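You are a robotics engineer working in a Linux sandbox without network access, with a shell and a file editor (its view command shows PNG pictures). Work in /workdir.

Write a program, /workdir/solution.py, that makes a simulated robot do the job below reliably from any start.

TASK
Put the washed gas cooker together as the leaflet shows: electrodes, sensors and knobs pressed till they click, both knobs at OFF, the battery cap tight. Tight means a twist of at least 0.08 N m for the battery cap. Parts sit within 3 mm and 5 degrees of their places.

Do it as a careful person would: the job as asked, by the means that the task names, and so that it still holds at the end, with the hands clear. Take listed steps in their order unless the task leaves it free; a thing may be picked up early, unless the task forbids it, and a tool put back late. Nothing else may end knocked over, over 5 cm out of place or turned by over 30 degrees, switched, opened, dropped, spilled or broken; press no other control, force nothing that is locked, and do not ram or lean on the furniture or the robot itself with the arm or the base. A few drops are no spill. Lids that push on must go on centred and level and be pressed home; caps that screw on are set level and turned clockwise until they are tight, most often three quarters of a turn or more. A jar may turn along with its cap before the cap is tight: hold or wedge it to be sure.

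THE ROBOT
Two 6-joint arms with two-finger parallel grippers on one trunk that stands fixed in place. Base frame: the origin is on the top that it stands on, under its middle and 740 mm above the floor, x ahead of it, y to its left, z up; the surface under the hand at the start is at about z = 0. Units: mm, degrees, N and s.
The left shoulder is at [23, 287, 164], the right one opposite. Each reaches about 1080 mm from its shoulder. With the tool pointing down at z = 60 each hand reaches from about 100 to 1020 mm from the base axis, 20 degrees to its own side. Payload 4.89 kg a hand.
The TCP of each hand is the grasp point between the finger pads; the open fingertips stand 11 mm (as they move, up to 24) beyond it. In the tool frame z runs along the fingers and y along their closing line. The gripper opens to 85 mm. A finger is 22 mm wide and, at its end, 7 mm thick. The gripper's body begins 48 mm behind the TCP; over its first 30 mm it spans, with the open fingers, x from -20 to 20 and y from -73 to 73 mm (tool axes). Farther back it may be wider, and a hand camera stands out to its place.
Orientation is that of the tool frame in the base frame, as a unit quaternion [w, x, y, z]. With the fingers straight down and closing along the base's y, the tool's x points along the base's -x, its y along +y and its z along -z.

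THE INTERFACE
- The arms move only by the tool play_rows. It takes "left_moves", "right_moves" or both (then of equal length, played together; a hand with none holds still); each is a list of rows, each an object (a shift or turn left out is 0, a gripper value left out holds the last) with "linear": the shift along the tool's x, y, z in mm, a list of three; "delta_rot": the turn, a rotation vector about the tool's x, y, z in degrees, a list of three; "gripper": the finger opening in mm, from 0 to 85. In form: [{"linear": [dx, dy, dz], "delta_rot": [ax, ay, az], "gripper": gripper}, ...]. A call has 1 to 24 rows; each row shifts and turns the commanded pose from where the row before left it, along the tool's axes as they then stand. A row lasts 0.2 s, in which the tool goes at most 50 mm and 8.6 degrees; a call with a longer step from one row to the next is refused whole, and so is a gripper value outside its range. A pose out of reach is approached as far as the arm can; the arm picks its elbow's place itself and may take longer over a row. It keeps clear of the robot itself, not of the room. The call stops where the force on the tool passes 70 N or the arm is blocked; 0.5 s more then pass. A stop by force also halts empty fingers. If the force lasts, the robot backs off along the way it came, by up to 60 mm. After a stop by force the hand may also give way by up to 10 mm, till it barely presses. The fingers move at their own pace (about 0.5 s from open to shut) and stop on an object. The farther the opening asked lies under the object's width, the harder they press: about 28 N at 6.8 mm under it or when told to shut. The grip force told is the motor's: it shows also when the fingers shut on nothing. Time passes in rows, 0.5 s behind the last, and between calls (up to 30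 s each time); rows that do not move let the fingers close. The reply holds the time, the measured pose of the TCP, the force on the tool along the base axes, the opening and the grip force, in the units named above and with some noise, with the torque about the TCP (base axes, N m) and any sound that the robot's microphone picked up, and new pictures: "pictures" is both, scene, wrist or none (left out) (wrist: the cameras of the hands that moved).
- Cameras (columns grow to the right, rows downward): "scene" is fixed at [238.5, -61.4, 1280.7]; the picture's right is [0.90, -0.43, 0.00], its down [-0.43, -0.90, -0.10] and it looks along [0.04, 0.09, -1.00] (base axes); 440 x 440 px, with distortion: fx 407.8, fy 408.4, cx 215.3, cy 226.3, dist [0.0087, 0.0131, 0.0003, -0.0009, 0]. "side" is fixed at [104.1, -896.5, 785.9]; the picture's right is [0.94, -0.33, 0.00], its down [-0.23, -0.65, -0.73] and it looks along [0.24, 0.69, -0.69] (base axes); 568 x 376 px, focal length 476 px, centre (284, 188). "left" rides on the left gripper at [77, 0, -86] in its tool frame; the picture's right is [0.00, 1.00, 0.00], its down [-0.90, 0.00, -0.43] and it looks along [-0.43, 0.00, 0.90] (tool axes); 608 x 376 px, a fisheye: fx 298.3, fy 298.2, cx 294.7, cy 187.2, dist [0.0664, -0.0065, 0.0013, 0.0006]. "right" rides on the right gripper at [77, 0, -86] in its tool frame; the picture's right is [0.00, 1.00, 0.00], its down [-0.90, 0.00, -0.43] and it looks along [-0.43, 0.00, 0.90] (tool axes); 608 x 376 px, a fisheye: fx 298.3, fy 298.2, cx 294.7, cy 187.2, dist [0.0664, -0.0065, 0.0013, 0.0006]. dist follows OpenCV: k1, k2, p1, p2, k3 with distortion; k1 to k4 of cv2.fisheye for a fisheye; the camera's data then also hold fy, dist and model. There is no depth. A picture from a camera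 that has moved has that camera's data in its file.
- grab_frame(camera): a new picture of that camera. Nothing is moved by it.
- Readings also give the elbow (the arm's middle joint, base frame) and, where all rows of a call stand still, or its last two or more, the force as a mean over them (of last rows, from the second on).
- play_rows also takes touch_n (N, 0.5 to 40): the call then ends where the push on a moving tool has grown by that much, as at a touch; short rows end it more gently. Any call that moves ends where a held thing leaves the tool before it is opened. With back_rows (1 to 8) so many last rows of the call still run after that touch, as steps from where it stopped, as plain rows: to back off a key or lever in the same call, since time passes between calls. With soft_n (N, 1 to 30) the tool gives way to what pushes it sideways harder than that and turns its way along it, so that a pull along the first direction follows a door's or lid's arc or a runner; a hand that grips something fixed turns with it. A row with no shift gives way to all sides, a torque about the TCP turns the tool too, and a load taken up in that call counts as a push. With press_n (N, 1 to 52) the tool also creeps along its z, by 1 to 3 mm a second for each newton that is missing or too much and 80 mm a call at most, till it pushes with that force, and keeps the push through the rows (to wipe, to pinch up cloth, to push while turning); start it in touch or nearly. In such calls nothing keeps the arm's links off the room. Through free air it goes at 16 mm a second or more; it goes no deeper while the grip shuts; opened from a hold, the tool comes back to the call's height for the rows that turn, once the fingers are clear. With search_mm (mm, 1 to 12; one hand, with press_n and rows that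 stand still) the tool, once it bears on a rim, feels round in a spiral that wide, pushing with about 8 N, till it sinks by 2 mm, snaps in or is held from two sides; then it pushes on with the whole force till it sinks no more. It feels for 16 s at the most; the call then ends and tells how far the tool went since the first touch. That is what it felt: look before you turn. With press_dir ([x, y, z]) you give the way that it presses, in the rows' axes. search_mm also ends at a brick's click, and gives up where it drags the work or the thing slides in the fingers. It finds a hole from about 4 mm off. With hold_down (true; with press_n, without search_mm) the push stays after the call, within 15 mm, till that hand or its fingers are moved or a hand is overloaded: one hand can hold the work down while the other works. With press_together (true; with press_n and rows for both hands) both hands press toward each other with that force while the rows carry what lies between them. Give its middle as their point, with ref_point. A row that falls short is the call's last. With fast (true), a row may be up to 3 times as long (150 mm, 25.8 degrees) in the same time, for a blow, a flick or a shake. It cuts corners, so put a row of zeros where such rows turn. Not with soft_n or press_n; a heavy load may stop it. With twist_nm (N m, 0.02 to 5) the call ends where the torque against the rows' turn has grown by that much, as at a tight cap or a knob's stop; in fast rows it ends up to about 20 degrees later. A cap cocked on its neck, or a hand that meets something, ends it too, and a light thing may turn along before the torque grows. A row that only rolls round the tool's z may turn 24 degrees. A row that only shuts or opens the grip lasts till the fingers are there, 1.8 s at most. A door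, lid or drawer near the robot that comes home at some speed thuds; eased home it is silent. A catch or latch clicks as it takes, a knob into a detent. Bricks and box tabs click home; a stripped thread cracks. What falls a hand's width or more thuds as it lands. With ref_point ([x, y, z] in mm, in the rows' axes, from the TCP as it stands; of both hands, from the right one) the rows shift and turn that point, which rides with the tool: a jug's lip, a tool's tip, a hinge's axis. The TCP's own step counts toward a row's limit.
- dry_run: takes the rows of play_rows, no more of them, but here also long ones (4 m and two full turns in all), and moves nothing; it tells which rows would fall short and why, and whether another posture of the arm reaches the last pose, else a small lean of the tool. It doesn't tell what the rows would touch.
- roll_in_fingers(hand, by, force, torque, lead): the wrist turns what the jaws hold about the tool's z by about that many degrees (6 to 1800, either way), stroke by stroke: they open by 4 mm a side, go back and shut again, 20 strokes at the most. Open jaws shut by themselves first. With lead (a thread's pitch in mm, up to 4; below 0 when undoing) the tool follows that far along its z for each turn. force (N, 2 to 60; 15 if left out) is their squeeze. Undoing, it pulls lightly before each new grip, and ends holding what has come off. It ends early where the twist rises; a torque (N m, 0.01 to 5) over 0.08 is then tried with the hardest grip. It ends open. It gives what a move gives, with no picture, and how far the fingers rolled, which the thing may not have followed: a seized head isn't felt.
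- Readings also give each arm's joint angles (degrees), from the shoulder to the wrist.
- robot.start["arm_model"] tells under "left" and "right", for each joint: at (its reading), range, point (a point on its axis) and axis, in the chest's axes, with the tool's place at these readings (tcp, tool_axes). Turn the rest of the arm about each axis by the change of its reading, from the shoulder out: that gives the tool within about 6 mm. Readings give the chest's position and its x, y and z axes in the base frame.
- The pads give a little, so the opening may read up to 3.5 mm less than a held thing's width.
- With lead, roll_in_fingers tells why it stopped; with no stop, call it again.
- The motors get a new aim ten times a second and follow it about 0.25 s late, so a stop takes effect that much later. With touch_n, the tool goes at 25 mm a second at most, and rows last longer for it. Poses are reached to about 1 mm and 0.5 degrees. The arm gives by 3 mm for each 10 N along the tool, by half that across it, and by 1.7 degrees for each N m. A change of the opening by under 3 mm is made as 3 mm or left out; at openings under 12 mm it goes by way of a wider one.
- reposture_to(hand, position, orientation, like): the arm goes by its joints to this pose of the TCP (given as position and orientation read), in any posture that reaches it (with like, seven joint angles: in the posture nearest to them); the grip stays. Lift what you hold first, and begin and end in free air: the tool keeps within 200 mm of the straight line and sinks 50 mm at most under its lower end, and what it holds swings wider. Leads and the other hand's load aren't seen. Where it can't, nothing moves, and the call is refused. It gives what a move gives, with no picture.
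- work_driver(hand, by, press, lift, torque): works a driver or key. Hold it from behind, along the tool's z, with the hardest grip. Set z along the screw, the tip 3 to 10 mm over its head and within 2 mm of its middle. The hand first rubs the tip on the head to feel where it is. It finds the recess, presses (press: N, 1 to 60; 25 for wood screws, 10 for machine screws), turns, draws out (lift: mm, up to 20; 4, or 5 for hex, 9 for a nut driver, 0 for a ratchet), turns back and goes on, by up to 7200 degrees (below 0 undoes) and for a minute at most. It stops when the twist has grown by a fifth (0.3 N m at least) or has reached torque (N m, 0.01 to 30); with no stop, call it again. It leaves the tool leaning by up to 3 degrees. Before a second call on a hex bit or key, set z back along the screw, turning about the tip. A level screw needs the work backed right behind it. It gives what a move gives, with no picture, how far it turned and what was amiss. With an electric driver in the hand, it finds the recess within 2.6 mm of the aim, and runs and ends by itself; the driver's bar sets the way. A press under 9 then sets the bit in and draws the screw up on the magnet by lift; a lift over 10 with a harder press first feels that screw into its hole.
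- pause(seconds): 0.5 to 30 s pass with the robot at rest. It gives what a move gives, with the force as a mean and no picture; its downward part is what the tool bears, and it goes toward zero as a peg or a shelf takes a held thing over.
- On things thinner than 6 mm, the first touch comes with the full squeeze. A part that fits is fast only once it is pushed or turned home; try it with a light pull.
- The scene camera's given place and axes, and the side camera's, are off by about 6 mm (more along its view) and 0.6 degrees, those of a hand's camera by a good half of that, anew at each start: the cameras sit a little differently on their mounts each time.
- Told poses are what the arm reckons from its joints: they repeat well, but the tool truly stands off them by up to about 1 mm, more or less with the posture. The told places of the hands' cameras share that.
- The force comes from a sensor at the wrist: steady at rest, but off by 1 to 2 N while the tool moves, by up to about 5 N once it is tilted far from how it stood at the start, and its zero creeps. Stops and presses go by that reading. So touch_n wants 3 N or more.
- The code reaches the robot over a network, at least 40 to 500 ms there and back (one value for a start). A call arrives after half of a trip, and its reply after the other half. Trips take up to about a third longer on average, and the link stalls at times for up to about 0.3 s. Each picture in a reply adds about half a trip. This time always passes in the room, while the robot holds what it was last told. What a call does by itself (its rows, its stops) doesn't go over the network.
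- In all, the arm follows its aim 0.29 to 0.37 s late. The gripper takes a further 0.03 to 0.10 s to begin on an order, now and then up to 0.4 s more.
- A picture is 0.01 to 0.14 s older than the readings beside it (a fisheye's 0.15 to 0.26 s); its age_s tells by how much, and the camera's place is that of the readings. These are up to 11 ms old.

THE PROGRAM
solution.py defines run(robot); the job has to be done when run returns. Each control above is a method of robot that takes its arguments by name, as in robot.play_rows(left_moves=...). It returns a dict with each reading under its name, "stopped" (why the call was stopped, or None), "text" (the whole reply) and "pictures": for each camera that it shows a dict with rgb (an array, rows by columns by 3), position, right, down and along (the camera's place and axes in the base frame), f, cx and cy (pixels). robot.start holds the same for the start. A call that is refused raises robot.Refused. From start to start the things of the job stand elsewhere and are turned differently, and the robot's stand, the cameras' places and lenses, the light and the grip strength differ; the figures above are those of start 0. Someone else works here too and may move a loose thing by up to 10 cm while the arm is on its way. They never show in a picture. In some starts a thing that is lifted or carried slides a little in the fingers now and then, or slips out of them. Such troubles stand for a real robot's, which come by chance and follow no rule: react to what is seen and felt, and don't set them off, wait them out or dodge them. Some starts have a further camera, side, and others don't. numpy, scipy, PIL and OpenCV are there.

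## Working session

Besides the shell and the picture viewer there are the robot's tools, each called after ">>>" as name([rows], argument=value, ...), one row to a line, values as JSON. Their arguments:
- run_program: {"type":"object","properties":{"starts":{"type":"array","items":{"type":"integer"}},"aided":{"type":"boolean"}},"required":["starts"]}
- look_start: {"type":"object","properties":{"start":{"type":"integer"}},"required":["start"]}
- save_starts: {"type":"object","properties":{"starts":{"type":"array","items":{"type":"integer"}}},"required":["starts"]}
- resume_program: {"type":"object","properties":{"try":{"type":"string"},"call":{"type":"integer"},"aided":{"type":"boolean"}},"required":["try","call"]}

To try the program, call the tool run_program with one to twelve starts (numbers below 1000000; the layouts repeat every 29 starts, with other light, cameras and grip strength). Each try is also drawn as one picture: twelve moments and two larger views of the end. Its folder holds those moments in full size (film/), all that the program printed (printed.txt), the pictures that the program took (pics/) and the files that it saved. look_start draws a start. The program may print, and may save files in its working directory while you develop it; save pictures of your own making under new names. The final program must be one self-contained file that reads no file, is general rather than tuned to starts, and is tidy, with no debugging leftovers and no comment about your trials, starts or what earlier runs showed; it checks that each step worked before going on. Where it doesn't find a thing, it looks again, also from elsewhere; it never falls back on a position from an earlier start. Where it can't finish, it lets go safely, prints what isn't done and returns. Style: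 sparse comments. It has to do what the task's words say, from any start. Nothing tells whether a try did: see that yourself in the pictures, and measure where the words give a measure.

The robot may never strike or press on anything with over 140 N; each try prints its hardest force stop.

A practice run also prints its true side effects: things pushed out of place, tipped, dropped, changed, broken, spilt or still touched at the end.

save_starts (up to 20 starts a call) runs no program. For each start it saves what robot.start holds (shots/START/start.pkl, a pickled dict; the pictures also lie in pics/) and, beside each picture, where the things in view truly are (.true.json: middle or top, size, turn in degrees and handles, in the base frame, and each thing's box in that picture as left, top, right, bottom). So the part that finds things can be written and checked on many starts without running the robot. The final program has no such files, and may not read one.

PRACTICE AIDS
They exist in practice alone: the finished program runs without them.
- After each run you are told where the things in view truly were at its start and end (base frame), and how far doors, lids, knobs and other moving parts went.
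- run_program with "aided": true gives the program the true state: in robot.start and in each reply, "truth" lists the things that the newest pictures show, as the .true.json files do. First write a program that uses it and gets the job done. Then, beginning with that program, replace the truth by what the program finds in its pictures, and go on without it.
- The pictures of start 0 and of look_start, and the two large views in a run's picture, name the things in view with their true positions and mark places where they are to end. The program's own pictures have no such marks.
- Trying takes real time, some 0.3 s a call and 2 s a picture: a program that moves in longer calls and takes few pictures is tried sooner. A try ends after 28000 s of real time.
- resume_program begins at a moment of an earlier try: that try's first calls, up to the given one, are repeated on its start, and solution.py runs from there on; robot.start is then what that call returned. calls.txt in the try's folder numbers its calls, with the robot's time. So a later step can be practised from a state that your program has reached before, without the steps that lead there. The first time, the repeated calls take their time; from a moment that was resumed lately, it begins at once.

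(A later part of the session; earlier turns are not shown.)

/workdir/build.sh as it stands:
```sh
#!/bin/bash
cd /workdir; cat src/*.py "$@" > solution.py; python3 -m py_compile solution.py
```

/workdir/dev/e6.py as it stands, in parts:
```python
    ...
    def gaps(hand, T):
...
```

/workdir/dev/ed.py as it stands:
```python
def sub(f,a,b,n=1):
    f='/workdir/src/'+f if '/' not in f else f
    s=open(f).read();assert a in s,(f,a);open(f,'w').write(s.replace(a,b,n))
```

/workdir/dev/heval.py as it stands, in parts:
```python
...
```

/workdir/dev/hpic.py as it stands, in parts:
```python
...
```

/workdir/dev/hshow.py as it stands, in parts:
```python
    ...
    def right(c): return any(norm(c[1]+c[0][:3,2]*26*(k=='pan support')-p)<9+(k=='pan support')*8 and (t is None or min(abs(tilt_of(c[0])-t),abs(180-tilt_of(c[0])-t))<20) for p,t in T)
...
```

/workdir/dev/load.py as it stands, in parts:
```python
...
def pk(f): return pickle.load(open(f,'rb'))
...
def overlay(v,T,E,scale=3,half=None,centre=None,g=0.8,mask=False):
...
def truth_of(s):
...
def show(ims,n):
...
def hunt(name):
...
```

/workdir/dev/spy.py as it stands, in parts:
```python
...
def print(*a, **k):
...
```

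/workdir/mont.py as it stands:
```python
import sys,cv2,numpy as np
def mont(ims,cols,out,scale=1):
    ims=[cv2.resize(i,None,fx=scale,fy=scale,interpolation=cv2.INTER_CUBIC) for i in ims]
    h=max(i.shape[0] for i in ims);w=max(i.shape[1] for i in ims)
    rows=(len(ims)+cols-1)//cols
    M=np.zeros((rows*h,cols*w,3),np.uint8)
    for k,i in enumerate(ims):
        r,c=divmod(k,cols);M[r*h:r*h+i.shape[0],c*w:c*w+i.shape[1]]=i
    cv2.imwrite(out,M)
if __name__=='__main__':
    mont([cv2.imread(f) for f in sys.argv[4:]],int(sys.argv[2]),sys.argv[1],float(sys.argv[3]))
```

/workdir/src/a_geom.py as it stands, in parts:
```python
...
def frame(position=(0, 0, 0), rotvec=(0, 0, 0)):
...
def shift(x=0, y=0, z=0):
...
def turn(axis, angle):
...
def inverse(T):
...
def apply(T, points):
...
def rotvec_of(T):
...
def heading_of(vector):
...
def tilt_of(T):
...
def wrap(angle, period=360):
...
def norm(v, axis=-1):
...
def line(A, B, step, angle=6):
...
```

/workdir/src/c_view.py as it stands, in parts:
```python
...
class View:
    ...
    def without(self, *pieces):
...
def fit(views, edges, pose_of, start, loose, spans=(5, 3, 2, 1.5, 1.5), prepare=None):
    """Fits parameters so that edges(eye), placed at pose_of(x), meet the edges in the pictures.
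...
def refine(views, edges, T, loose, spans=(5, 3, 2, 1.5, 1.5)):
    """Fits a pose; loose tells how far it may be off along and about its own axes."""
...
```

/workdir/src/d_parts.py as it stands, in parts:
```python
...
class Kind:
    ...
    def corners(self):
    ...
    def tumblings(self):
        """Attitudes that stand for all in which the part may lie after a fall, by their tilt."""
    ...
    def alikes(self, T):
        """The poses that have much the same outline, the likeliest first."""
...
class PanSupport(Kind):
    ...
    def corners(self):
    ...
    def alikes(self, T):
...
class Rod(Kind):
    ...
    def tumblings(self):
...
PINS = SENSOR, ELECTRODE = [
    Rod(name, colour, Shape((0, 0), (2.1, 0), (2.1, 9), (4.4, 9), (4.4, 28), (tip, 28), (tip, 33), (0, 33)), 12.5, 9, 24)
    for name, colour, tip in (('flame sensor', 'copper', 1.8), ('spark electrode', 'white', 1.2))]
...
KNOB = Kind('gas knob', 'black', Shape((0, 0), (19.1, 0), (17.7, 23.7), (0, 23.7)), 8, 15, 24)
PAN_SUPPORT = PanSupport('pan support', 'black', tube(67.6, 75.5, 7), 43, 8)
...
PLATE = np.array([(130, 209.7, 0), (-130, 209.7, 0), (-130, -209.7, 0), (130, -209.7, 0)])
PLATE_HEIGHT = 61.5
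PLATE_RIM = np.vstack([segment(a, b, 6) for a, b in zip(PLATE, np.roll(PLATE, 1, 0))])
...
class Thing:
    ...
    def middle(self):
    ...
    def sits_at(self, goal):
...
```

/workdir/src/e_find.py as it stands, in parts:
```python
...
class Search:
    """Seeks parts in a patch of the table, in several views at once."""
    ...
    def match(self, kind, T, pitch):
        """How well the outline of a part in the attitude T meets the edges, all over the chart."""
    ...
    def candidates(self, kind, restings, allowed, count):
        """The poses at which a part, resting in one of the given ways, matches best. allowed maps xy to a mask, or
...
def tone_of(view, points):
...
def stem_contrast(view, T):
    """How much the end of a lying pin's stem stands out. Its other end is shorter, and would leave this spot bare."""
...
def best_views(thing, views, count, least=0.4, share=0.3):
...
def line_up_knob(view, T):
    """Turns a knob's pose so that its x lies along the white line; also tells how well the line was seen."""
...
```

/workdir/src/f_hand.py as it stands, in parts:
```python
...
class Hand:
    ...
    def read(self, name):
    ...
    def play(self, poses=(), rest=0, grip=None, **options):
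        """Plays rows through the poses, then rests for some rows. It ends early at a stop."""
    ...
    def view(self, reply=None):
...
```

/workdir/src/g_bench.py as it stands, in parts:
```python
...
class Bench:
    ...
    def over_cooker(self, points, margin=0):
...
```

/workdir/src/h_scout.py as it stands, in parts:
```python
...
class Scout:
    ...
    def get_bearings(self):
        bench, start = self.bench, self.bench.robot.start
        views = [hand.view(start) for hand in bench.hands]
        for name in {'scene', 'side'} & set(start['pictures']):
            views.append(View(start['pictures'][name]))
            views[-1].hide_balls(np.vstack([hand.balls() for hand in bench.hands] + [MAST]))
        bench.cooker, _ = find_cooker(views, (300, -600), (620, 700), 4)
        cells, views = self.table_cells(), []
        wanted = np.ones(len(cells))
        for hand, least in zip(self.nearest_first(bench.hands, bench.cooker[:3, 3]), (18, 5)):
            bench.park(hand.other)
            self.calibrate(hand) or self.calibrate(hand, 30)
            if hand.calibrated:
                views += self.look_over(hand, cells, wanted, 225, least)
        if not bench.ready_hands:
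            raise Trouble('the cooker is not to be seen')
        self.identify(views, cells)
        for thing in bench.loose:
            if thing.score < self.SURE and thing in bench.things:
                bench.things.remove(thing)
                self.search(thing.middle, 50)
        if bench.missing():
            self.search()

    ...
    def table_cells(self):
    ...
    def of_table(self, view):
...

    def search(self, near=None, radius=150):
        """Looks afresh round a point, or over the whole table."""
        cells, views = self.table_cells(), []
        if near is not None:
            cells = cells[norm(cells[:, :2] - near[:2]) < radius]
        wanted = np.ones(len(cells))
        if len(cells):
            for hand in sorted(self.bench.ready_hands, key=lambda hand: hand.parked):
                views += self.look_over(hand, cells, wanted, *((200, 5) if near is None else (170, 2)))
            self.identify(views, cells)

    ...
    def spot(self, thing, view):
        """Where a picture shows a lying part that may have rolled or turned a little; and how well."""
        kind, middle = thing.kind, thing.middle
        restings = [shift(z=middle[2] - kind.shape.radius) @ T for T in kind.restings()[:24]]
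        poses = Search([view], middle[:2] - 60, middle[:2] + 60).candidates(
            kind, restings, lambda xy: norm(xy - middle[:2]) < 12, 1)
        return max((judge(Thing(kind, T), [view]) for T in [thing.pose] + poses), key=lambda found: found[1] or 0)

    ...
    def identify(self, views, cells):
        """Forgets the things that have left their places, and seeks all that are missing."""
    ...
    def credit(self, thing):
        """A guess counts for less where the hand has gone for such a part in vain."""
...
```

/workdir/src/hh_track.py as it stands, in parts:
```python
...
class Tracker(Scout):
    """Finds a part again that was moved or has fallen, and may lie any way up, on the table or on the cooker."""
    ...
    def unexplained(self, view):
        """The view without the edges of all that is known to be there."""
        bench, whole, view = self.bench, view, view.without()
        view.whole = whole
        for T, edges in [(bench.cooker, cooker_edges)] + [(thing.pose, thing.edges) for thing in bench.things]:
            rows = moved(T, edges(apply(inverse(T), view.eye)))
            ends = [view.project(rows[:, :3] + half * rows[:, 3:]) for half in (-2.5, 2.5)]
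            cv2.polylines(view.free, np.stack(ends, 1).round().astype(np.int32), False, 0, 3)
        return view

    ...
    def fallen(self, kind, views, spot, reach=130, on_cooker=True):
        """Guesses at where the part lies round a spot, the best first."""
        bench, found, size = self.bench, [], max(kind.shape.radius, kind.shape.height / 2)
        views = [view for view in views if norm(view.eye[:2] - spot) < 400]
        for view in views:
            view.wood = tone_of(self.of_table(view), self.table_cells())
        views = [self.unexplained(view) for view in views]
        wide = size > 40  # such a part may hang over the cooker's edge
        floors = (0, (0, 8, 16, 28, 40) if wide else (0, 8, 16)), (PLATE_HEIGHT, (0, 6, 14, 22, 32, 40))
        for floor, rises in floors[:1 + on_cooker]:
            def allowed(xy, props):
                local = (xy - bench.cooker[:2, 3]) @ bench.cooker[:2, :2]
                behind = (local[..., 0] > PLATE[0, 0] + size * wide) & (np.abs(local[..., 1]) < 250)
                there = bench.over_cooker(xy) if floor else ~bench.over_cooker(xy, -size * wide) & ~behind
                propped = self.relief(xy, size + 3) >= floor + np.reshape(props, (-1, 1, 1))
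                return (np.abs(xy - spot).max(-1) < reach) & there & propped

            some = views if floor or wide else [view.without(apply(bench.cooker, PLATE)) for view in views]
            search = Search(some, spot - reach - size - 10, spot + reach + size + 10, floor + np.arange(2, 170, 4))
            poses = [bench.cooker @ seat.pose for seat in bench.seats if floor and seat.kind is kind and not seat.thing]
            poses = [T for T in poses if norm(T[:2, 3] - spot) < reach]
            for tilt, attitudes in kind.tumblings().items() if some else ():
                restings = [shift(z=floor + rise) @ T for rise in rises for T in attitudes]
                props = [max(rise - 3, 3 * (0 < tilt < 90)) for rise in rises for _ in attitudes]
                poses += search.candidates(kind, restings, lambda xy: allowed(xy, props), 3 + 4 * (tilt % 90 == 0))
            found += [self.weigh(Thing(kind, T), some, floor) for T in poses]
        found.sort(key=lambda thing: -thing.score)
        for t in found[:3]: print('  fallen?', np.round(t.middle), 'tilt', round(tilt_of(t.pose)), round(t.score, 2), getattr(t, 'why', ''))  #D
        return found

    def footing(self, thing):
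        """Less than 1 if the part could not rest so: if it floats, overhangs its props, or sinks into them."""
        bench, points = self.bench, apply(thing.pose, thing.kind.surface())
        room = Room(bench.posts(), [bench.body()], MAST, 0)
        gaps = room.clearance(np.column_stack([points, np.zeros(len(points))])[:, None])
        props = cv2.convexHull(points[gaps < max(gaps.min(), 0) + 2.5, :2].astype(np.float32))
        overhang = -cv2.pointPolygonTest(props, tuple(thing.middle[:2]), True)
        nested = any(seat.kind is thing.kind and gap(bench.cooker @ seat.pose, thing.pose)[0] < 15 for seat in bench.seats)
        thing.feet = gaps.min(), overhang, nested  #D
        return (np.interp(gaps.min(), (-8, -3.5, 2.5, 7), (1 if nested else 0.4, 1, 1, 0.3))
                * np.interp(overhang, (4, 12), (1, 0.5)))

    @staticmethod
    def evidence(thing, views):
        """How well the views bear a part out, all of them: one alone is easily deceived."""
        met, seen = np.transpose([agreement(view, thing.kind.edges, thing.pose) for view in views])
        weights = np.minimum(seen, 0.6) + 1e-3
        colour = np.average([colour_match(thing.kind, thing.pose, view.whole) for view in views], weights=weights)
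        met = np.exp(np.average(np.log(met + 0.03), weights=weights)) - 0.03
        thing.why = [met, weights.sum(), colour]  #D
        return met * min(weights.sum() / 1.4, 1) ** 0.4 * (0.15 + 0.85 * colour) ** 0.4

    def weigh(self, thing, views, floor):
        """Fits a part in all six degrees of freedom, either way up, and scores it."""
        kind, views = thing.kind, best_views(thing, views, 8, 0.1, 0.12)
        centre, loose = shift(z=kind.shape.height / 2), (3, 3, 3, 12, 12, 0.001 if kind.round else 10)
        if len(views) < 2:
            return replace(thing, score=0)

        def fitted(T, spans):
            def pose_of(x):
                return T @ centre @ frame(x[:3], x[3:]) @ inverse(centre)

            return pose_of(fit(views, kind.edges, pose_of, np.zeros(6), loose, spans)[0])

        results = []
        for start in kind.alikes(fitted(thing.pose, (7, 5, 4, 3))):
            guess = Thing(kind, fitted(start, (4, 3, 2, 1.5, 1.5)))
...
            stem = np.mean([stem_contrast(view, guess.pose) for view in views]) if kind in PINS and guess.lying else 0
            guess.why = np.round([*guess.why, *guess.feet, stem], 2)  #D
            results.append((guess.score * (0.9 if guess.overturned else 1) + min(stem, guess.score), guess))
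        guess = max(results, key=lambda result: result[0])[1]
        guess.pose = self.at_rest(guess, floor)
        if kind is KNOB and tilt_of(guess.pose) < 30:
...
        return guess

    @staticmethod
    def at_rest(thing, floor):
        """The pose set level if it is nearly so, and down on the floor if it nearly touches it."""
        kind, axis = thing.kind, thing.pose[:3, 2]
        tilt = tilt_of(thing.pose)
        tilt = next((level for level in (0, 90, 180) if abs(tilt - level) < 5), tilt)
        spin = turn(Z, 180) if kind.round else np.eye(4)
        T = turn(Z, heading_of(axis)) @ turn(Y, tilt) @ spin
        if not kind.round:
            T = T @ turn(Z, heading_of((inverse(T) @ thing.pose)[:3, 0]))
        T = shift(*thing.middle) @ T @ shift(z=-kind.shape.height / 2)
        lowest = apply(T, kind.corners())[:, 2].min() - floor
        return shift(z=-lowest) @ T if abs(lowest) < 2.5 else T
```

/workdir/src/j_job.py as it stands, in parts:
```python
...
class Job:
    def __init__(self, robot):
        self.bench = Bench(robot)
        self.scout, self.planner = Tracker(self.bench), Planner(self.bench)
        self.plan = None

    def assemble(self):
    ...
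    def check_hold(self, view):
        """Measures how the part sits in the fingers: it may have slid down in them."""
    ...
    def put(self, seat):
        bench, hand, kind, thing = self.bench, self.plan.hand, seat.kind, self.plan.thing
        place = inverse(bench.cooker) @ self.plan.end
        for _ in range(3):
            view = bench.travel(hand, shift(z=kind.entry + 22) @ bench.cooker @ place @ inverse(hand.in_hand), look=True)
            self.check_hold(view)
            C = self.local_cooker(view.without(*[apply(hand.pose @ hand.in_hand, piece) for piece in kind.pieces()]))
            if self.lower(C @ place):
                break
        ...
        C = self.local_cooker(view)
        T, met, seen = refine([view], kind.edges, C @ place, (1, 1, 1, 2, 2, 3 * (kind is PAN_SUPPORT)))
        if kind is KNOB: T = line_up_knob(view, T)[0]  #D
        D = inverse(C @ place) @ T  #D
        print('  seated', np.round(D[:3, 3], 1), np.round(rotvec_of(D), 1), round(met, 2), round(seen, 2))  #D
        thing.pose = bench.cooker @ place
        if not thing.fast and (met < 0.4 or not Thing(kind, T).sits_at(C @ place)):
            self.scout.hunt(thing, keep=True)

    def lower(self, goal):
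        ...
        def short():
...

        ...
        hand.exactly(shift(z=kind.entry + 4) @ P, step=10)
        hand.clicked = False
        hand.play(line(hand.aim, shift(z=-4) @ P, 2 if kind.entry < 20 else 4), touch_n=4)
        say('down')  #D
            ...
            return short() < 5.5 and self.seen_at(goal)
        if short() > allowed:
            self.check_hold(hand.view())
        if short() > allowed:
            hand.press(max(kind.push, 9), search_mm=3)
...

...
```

```bash
cd /workdir && python3 dev/hpic.py r4 start8_105:0 start13_369:0 start16_367:t; cat > /tmp/x.py <<'E'
import sys; sys.path.insert(0,'/workdir/dev')
from load import *
h=hunt('018_start8_105');print([(t.kind.name,t.middle.round()) for t in h['bench'].things if norm(t.middle[:2]-[200,345])<90]);print([t for t in truth_of(8) if norm(np.array(t['centre'][:2])-[200,345])<60])
h=hunt('018_start16_367');k=h['k'];tr=Tracker(h['bench']);V=h['views']
U=[tr.unexplained(v).without(apply(h['bench'].cooker,PLATE)) for v in V]
S=Search(U,np.array([180,-60]),np.array([440,200]),np.arange(2,170,4))
for T in S.candidates(k,k.tumblings()[90],lambda xy:~h['bench'].over_cooker(xy),14):
    m=Thing(k,T).middle;print(m.round(),round(heading_of(T[:3,2])),S.match(k,shift(-m[0],-m[1])@T,2)[int(m[0]-180)//2,int(m[1]+60)//2].round(2),end='; ')
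E
python3 /tmp/x.py
```

```text
start8_105 [200. 345.  17.] 12 0.52 [ 0.56  1.28  0.87 -1.33 -2.18  0.    0.  ]
start13_369 [552. 356.  38.] 30 0.23 [  0.31   2.4    0.73  -4.72 -35.42   0.     0.  ]
start16_367 [267.  69.  23.] 0 0.15 [ 0.3   2.36  0.15 -4.83 -5.87  0.    0.  ]
[('small burner head', array([199., 369.,  10.]))]
[{'name': 'small burner head', 'centre': [198.0, 368.0, 10.0], 'size': [44.0, 44.0, 20.0], 'yaw': -31.0, 'tilt': 0, 'foot_top_z': [0.0, 21.0], 'box': [193, 152, 205, 162]}]
[296.  20.  22.] 158 0.41; [312.   4.  22.] -23 0.34; [310.  38.  22.] 180 0.32; [310. 180.  22.] 0 0.32; [310. -20.  22.] 0 0.32; [310. 128.  22.] 0 0.31; [268.  68.  22.] 0 0.31; [308. -40.  22.] 180 0.31; [312. 148.  22.] 0 0.29; [312.  72.  22.] 0 0.28; [310.  94.  22.] 180 0.27; [246.  72.  22.] 0 0.27; [274.  22.  22.] 180 0.22; [290.  74.  22.] 180 0.2; 
```

View /tmp/a.png

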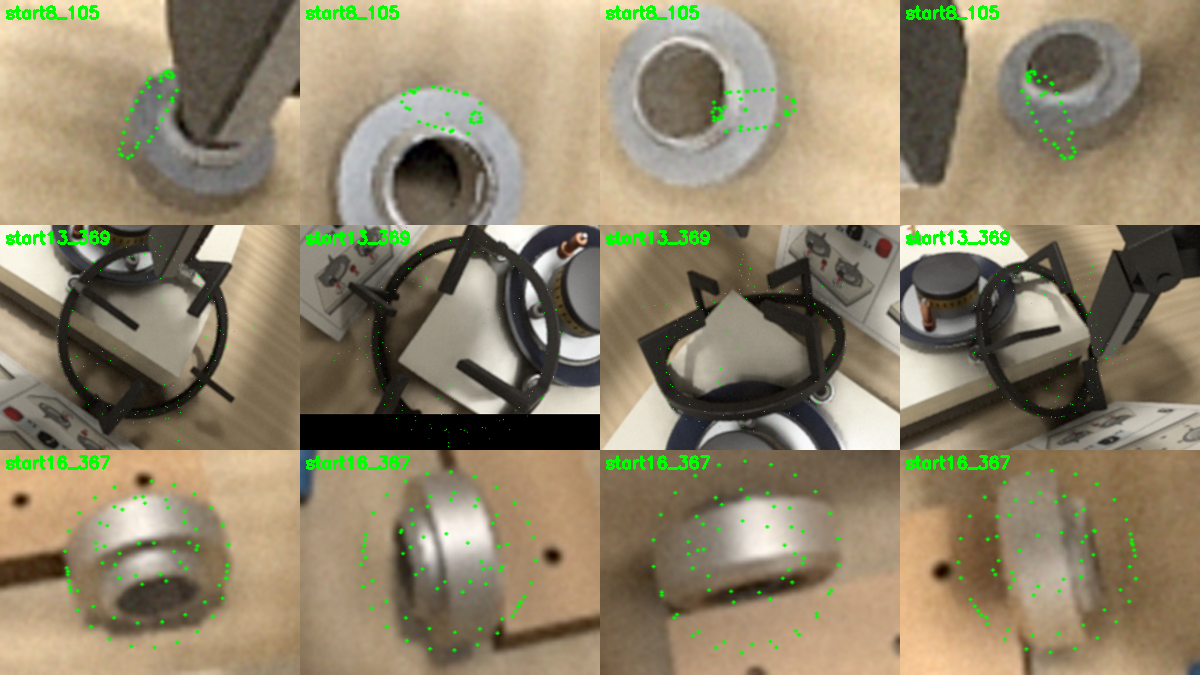

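```bash
cd /workdir && python3 - <<'E'
import sys; sys.path.insert(0,'dev')
from ed import sub
sub('hh_track.py','''        for T, edges in [(bench.cooker, cooker_edges)] + [(thing.pose, thing.edges) for thing in bench.things]:
''','''        known = [(bench.cooker, cooker_edges), (bench.cooker @ shift(z=-PLATE_HEIGHT), lambda eye: PLATE_RIM[
            np.sum(np.cross(PLATE_RIM[:, 3:], Z) * (eye - PLATE_RIM[:, :3]), 1) < 0])]
        for T, edges in known + [(thing.pose, thing.edges) for thing in bench.things]:
''')
sub('hh_track.py',"3 + 4 * (tilt % 90 == 0))","{0: 6, 90: 10}.get(tilt, 3))")
sub('hh_track.py',"kind.alikes(fitted(thing.pose, (7, 5, 4, 3)))","kind.alikes(fitted(thing.pose, (18, 14, 12, 9, 7, 5, 4, 3)[4 * (kind.shape.radius < 40):]))")
sub('hh_track.py','''        return (np.interp(gaps.min(), (-8, -3.5, 2.5, 7), (1 if nested else 0.4, 1, 1, 0.3))
''','''        balanced = thing.kind in PINS and not thing.lying and not nested
        return (np.interp(gaps.min(), (-8, -3.5, 2.5, 7), (1 if nested else 0.4, 1, 1, 0.3)) * 0.75 ** balanced
''')
E
cat > /tmp/x.py <<'E'
import sys; sys.path.insert(0,'/workdir/dev')
from load import *
eye=np.array([-300,0,200]);r=PLATE_RIM[np.sum(np.cross(PLATE_RIM[:, 3:], Z) * (eye - PLATE_RIM[:, :3]), 1) < 0];print(len(r),r[0])
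E
python3 /tmp/x.py;timeout 560 python3 dev/heval.py r4 'pan|start16_3[67]|spill' 2>&1 | tail -5 ; python3 dev/hshow.py r4 .33 | cut -c1-230
```

```text
69 [-130.         -206.66086957    0.            0.            1.
    0.        ]
MISS start13_364 pan support (array([565., 365.,  62.]), 38) [550. 354.  38.] t31 0.25 [  0.31   2.4    0.72  -4.26 -31.65   0.     0.  ] | top [640. 303.  75.] t90 0.26 [0.35 2.4  0.36 0.38 3.78 0.   0.  ]
MISS start13_369 pan support (array([565., 365.,  62.]), 38) [552. 354.  38.] t35 0.36 [  0.39   2.4    0.82  -1.95 -43.98   0.     0.  ] | top 
MISS start13_380 pan support (array([565., 365.,  62.]), 38) [555. 357.  45.] t34 0.22 [  0.26   2.12   0.64   2.58 -26.73   0.     0.  ] | top 
MISS start16_367 small burner head (array([269.,  69.,  22.]), 90) [269.  69.  22.] t90 0.29 [ 0.45  2.25  0.79 -5.67 -4.02  0.    0.  ] | top 
true [0.22 0.29 0.44 0.56 0.62] 39 false [0.12 0.18 0.24 0.25 0.26] 40 cpu 24.8
```

```bash
cd /workdir && cat > /tmp/x.py <<'E'
import sys; sys.path.insert(0,'/workdir/dev')
from load import *
R={r[0][0][4:]:r for r in pk('/tmp/r4.pk')}
h=hunt('018_start13_369');k=h['k'];V=h['views'];T=R['start13_369'][1][0][0]
ring=lambda eye:k.shape.edges(eye-10.5*Z)+np.r_[10.5*Z,0,0,0]
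print(T[:3,3].round(1),tilt_of(T))
for sp in((12,9,7,5),(4,3,2,1.5,1.5),(4,3,2,1.5,1.5)):
    T,met,seen=refine(V,ring,T,(3,3,3,12,12,0),sp);print(T[:3,3].round(1),tilt_of(T),met)
res=[refine(V,k.edges,T@turn(Z,a),(3,3,3,12,12,10),(4,3,2,1.5,1.5)) for a in range(0,90,5)];print([round(r[1],2) for r in res])
T=max(res,key=lambda r:r[1])[0];print(apply(T,Z*29.5),tilt_of(T))
show([overlay(v,T,k.edges(apply(inverse(T),v.eye))[::2],2,(150,120)) for v in V[:4]],2)
E
python3 /tmp/x.py| sed 's/np.float64//g'
```

```text
[550.1 353.   34.8] 35.1128234749573
[550.  353.3  35.8] 34.84828122062057 0.4013921778096399
[549.9 353.4  35.6] 34.81911769023684 0.44212424538352274
[549.8 353.4  35.5] 34.89510076580606 0.43761330089349854
[(0.38), (0.42), (0.4), (0.37), (0.37), (0.37), (0.36), (0.36), (0.36), (0.35), (0.36), (0.36), (0.35), (0.36), (0.37), (0.36), (0.35), (0.37)]
[563.90476413 363.41964368  60.15287879] 35.49295099141116
```

View /tmp/a.png

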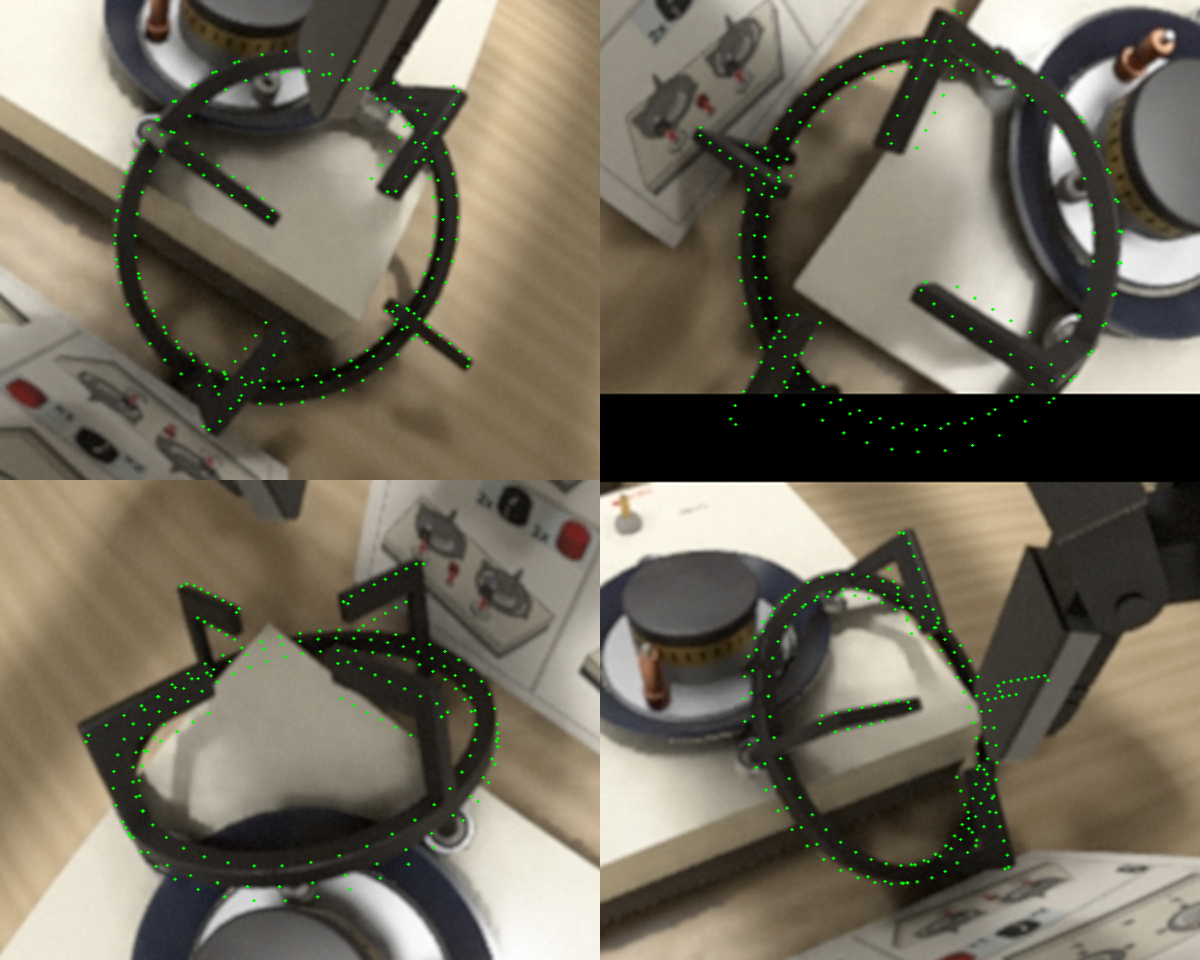

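```bash
cd /workdir && python3 - <<'E'
import sys; sys.path.insert(0,'dev')
from ed import sub
s=open('src/hh_track.py').read()
a=s.index('    def weigh(');b=s.index('    @staticmethod\n    def at_rest')
s=s[:a]+'''    def weigh(self, thing, views, shakes=0):
        """Fits a part in all six degrees of freedom, either way up, and scores it. Shaking gets it out of a fit
        that is only nearly right."""
        kind, views, rng = thing.kind, best_views(thing, views, 8, 0.1, 0.12), self.bench.rng
        centre, loose = shift(z=kind.shape.height / 2), np.array([3, 3, 3, 12, 12, 0.001 if kind.round else 10])
        if len(views) < 2:
            return replace(thing, score=0)

        def nudged(T, x):
            return T @ centre @ frame(x[:3], x[3:]) @ inverse(centre)

        def fitted(T, spans=(4, 3, 2, 1.5, 1.5)):
            return nudged(T, fit(views, kind.edges, lambda x: nudged(T, x), np.zeros(6), loose, spans)[0])

        def rated(T):
            guess = Thing(kind, T)
            guess.score = self.evidence(guess, views) * self.footing(guess) * self.credit(guess)
            stem = np.mean([stem_contrast(view, T) for view in views]) if kind in PINS and guess.lying else 0
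            guess.why = np.round([*guess.why, *guess.feet, stem], 2)  #D
            return guess.score * (0.9 if guess.overturned else 1) * (1 + 1.5 * min(stem, 0.5)), rng.uniform(), guess

        rough = fitted(thing.pose, (18, 14, 12, 9, 7, 5, 4, 3)[4 * (kind.shape.radius < 40):])
        best = max(rated(fitted(T)) for T in kind.alikes(rough))
        for shake in rng.normal(0, 1, (shakes, 6)) * loose * np.repeat([0.6, min(0.5, 20 / kind.shape.radius)], 3):
            starts = kind.alikes(best[2].pose)[:2]
            best = max(best, rated(fitted(nudged(starts[rng.integers(len(starts))], shake))))
        guess = best[2]
        guess.pose = self.at_rest(guess)
        if kind is KNOB and tilt_of(guess.pose) < 30:
            guess.pose = line_up_knob(views[0].whole, guess.pose)[0]
        return guess

'''+s[b:]
s=s.replace('''            found += [self.weigh(Thing(kind, T), some, floor) for T in poses]
        found.sort(key=lambda thing: -thing.score)
''','''            found += [(self.weigh(Thing(kind, T), some), some) for T in poses]
        found.sort(key=lambda pair: -pair[0].score)
        found = sorted((self.weigh(thing, some, 14) if i < 2 and thing.score > 0.15 else thing
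                        for i, (thing, some) in enumerate(found)), key=lambda thing: -thing.score)
''')
s=s.replace('def at_rest(thing, floor):','def at_rest(thing):').replace('''        lowest = apply(T, kind.corners())[:, 2].min() - floor
''','''        lowest = wrap(apply(T, kind.corners())[:, 2].min(), PLATE_HEIGHT)
''').replace("down on the floor if it nearly touches it","down on the table or the plate if it nearly touches it")
open('src/hh_track.py','w').write(s)
E
python3 dev/heval.py r5 . 2>&1 | tail -5 ; python3 dev/hshow.py r5 .36 | cut -c1-200
```

```text
Still running in the background as job /tmp/bash_jobs.1000/7f05aee11850 (pid 7730).
```

```bash
cd /workdir && grep -h -B1 -A0 "seated" runs/01[678]_start*/debug.txt | grep seated | wc -l; for r in runs/01[78]_start*; do awk -v r=$(basename $r) '/^==/{k=$2" "$3" "$4" "$5; n=$(NF-1)} /^  seated/{print r,k,n,$0}' $r/debug.txt; done > /tmp/seated.txt; python3 - <<'E'
import re,numpy as np,collections
np.set_printoptions(suppress=True,precision=1,linewidth=160)
D=collections.defaultdict(list)
for l in open('/tmp/seated.txt'):
    i=int(l.split()[1]);v=[np.array(x.split(),float) for x in re.findall(r'\[([^\]]*)\]',l)];met,seen=map(float,l.split()[-2:])
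    D[i].append((*v[0],np.hypot(*v[1][:2]),v[1][2],met,seen))
    if i in range(4,17) and (np.hypot(*v[0][:2])>2.2 or abs(v[0][2])>2.5 or np.hypot(*v[1][:2])>4 or met<.42 or abs(v[1][2])>3): print(l.strip()[4:130])
for i in sorted(D): a=np.array(D[i]);print(i,len(a),np.median(a[:,:5],0),np.abs(a[:,:5]).max(0),np.round(np.percentile(a[:,5],[0,50])*100))
E
```

```text
191
start1 16 battery 0 # 306   seated [2.2 0.3 0.9] [ 0.9 -2.6 -0. ] 0.72 1.0
start5 8 large flame ring 204   seated [ 1.  -0.6 -1.7] [ 1.8 -4.  -0. ] 0.65 1.0
start5 9 small flame ring 216   seated [-0.5 -0.2  2.6] [-2.6  2.4 -0. ] 0.52 1.0
start5 10 large burner cap 229   seated [ 1.3 -0.1  0.1] [-1.5 -5.8 -0. ] 0.74 1.0
start5 11 small burner cap 241   seated [1.2 0.  1.8] [ 0.3 -8.3  0. ] 0.83 1.0
start6 9 small flame ring 439   seated [ 0.3 -1.1  0. ] [-4.7 -1.6  0. ] 0.7 1.0
start13 10 large burner cap 326   seated [ 1.  -0.9  0.6] [-3.9 -3.7 -0. ] 0.75 1.0
start13 15 knob bezel 0 420   seated [-0.3  0.4 -1.5] [4.4 1.5 0. ] 0.67 1.0
start5 10 large burner cap 291   seated [ 1.1 -0.   0.3] [-1.5 -4.6  0. ] 0.75 1.0
start8 10 large burner cap 392   seated [-0.7  0.4  0.7] [ 2.   4.9 -0. ] 0.83 1.0
start9 10 large burner cap 303   seated [ 0.4 -0.9  0.2] [-2.3 -4.7  0. ] 0.79 1.0
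start9 11 small burner cap 334   seated [0.4 0.3 0.9] [ 4.7 -2.2  0. ] 0.65 1.0
0 18 [ 0.2  0.2 -0.1  1.6  0. ] [1.2 2.6 1.  7.9 0. ] [21. 64.]
1 14 [ 0.  -0.2 -0.2  1.9  0. ] [1.7 2.5 1.2 5.7 0. ] [50. 57.]
2 16 [-0.2  0.1  0.2  1.2  0. ] [1.1 1.2 0.5 3.8 0. ] [47. 58.]
3 12 [-0.1  0.   0.1  1.2  0. ] [1.4 2.1 0.6 7.  0. ] [36. 57.]
4 14 [-0.1  0.3  0.8  1.8  0. ] [1.7 0.9 1.1 1.9 0. ] [53. 64.]
5 13 [0.1 0.3 0.6 2.  0. ] [1.  1.7 1.1 3.6 0. ] [58. 62.]
6 14 [ 0.  -0.4  0.5  0.8  0. ] [1.2 1.2 2.3 3.4 0. ] [58. 63.]
7 12 [-0.3  0.2  0.6  0.9  0. ] [1.  0.8 1.1 2.5 0. ] [58. 70.]
8 11 [ 0.2 -0.1  0.6  1.3  0. ] [1.  0.6 1.7 4.4 0. ] [55. 65.]
9 10 [0.2 0.  0.8 1.6 0. ] [0.7 1.1 2.6 5.  0. ] [46. 70.]
10 8 [ 0.7 -0.5  0.6  5.   0. ] [1.5 1.3 1.4 6.  0. ] [68. 75.]
11 8 [0.4 0.2 1.8 1.5 0. ] [1.3 1.  2.1 8.3 0. ] [65. 73.]
12 8 [ 0.3 -0.1  0.8  0.3  0.1] [1.3 1.3 1.3 3.5 2.1] [46. 76.]
13 6 [-0.1 -0.1  0.8  0.2  0.1] [0.4 0.3 1.1 0.3 0.5] [78. 79.]
14 7 [0.  0.  0.8 0.3 0. ] [0.3 0.5 1.5 2.9 0. ] [60. 65.]
15 6 [-0.2  0.   0.8  0.7  0. ] [0.3 0.4 1.5 4.6 0. ] [62. 68.]
16 4 [0.1 0.1 0.1 0.6 0. ] [2.2 0.4 0.9 2.8 0. ] [48. 54.]
17 4 [ 0.6  0.2  0.8  2.2 -0.3] [0.9 1.  1.6 2.9 5.7] [67. 80.]
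18 3 [1.3 0.4 2.  2.5 1. ] [1.7 1.5 2.1 2.9 4.9] [82. 92.]
19 3 [-0.2  0.1  1.   1.6  0. ] [0.3 0.3 1.  1.9 0. ] [82. 89.]
```

```bash
cd /workdir && python3 - <<'E'
import sys; sys.path.insert(0,'dev')
from ed import sub
sub('j_job.py','''        T, met, seen = refine([view], kind.edges, C @ place, (1, 1, 1, 2, 2, 3 * (kind is PAN_SUPPORT)))
        if kind is KNOB: T = line_up_knob(view, T)[0]  #D
        D = inverse(C @ place) @ T  #D
        print('  seated', np.round(D[:3, 3], 1), np.round(rotvec_of(D), 1), round(met, 2), round(seen, 2))  #D
        thing.pose = bench.cooker @ place
        if not thing.fast and (met < 0.4 or not Thing(kind, T).sits_at(C @ place)):
            self.scout.hunt(thing, keep=True)
''','''        T, met, _ = refine([view], kind.edges, C @ place, (1, 1, 1, 0, 0, 3 * (kind is PAN_SUPPORT)))
        _, met_askew, _ = refine([view], kind.edges, C @ place, (2, 2, 2, 6, 6, 0))
        D = inverse(C @ place) @ (line_up_knob(view, T)[0] if kind is KNOB else T)  #D
        print('  seated', np.round(D[:3, 3], 1), np.round(rotvec_of(D), 1), round(met, 2), round(met_askew, 2))  #D
        thing.pose = bench.cooker @ place
        looks_right = met > max(0.6 if kind is PAN_SUPPORT else 0.45, met_askew - 0.18)
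        if not thing.fast and (self.balked or not looks_right or not Thing(kind, T).sits_at(C @ place)):
            self.scout.hunt(thing, keep=True)
''')
sub('j_job.py','''        if short() > allowed:
            self.check_hold(hand.view())
''','''        self.balked = short() > allowed
        if self.balked:
            self.check_hold(hand.view())
''')
sub('j_job.py','''        hand.clicked = False
        hand.play(line(hand.aim, shift(z=-4) @ P, 2 if''','''        hand.clicked = self.balked = False
        hand.play(line(hand.aim, shift(z=-4) @ P, 2 if''')
sub('j_job.py','''        self.plan = None
''','''        self.plan, self.balked = None, False
''')
sub('h_scout.py','''        self.identify(views, cells)
        for thing in bench.loose:
            if thing.score''','''        self.identify(views, cells)
        for hand in bench.ready_hands:
            hand.wood = np.nanmedian([tone_of(self.of_table(v), cells) for v in views if v.side == hand.side], 0)
        for thing in bench.loose:
            if thing.score''')
E
grep -n "wood" src/*.py | cut -c1-170
```

```text
src/c_view.py:18:    wood = None
src/d_parts.py:337:# Redness, yellowness and lightness against the table's wood: the usual values and their spread.
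src/d_parts.py:341:           'red': ((0.8, -0.1, -0.5), (0.35, 0.2, 0.5)), 'wood': ((0.08, 0.03, 0), (0.08, 0.1, 0.4)),
src/d_parts.py:353:RACK = Rack('rack', 'wood', tube(0, 18, 18), 0, 0)
src/e_find.py:135:    """How well a part's colours suit its kind, taken against the wood round it or else the table's usual tone."""
src/e_find.py:139:    if view.wood is not None:
src/e_find.py:140:        grounds += [view.wood, np.r_[view.wood[:2], grounds[0][2] - 0.3]]
src/h_scout.py:31:            hand.wood = np.nanmedian([tone_of(self.of_table(v), cells) for v in views if v.side == hand.side], 0)
src/hh_track.py:117:            view.wood = tone_of(self.of_table(view), self.table_cells())
```

```bash
cd /workdir && python3 - <<'E'
import sys; sys.path.insert(0,'dev')
from ed import sub
sub('h_scout.py','''        for hand in bench.ready_hands:
            hand.wood = np.nanmedian([tone_of(self.of_table(v), cells) for v in views if v.side == hand.side], 0)
''','')
sub('h_scout.py','''    def search(self, near=None''','''    def wood_in(self, view):
        return tone_of(self.of_table(view), self.table_cells())

    def search(self, near=None''')
sub('h_scout.py','''        kind, middle = thing.kind, thing.middle
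        restings =''','''        kind, middle, view.wood = thing.kind, thing.middle, self.wood_in(view)
        restings =''')
sub('hh_track.py','tone_of(self.of_table(view), self.table_cells())','self.wood_in(view)')
E
sleep 570; cat /tmp/bash_jobs.1000/7f05aee11850/stdout
```

```text
(no output)
```

```bash
cat /tmp/bash_jobs.1000/7f05aee11850/stdout; cd /workdir; ./build.sh dev/spy.py
```

```text
FP   start3_101 flame sensor [ 490. -206.    6.] t98 0.37 [ 0.57  1.37  0.23 -3.09 -3.8   0.    0.15] 0.63
FP   start3_106 flame sensor [ 368. -211.    6.] t98 0.40 [ 0.57  1.46  0.29 -3.37 -3.79  0.    0.15] 0.71
FP   start5_485 gas knob [ 501. -110.   81.] t99 0.39 [  0.43   1.45   0.75  -3.33 -12.25   0.     0.  ] 0
FP   start7_42 flame sensor [434. 219.  30.] t74 0.36 [ 0.48  1.6   0.4  -1.79  1.73  0.    0.34] 0.7
FP   start8_100 spark electrode [194. 350.  23.] t74 0.43 [0.44 1.86 0.95 1.61 0.39 0.   0.3 ] 0
FP   start8_105 spark electrode [203. 346.  24.] t51 0.49 [0.58 1.04 0.87 1.57 3.11 0.   0.3 ] 0
FP   start8_354 small flame ring [ 411. -544.   22.] t90 0.46 [ 0.58  1.2   0.6  -1.36 -5.68  0.    0.  ] 0.67
FP   start9_68 flame sensor [536. 287.   4.] t90 0.39 [ 0.66  1.04  0.26 -1.4  -0.01  0.    0.12] 0
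FP   start9_246 small flame ring [480. 712.  36.] t90 0.47 [ 0.58  1.69  0.53 -3.35 -0.02  0.    0.  ] 0
MISS start9_323 large burner cap (array([477., 602.,  96.]), 0) - | top [516. 435.  91.] t90 0.22 [ 0.27  1.73  0.54 -3.26 -6.62  0.    0.  ]
MISS start9_334 large burner cap (array([477., 602.,  96.]), 0) [477. 603.  94.] t0 0.00 None | top [509. 660.  91.] t90 0.12 [ 0.15  2.08  0.58 -3.07  0.79  0.    0.  ]
FP   start11_48 flame sensor [ 84. 146.   4.] t90 0.70 [ 0.72  2.4   0.91 -0.41 -3.81  0.    0.36] 0.74
FP   start11_53 flame sensor [ 83. 147.   4.] t90 0.68 [ 0.74  2.4   0.76 -1.08 -3.81  0.    0.48] 0.68
FP   start11_225 spark electrode [547. 409.  22.] t64 0.38 [ 0.47  1.5   0.52 -2.    0.73  0.    0.3 ] 0
FP   start12_82 flame sensor [392. 216.   9.] t100 0.38 [ 0.57  1.23  0.3  -0.4   3.23  0.    0.17] 0.63
FP   start12_253 spark electrode [486.  93.  85.] t67 0.36 [ 0.41  2.16  0.9  -2.06  5.21  0.    1.3 ] 0.53
MISS start15_160 flame sensor (array([ 220., -112.,    4.]), None) [ 220. -113.   -1.] t82 0.20 [ 0.35  2.07  0.75 -6.25 -4.4   0.    0.19] | top [317.  12.  67.] t112 0.27 [ 0.34  2.4   0.5  -2.67  0
MISS start15_170 flame sensor (array([ 220., -112.,    4.]), None) [ 220. -109.    0.] t119 0.11 [ 0.38  2.04  0.4  -9.27 -4.4   0.    0.37] | top [319.  13.  67.] t119 0.31 [ 0.36  2.4   0.7  -3.81 -
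FP   start16_232 spark electrode [ 606. -278.   33.] t151 0.38 [ 0.46  1.41  0.56 -3.13 -1.78  0.    0.27] 0.71
true [0.   0.51 0.55 0.6  0.66] 160 false [0.23 0.3  0.33 0.38 0.7 ] 221 cpu 11.2
```

```bash
cd /workdir && sed -i 's|min(weights.sum() / 1.4, 1) \*\* 0.4|min(weights.sum() / 2, 1) ** 0.4|' src/hh_track.py && ./build.sh dev/spy.py
```

```text
(no output)
```

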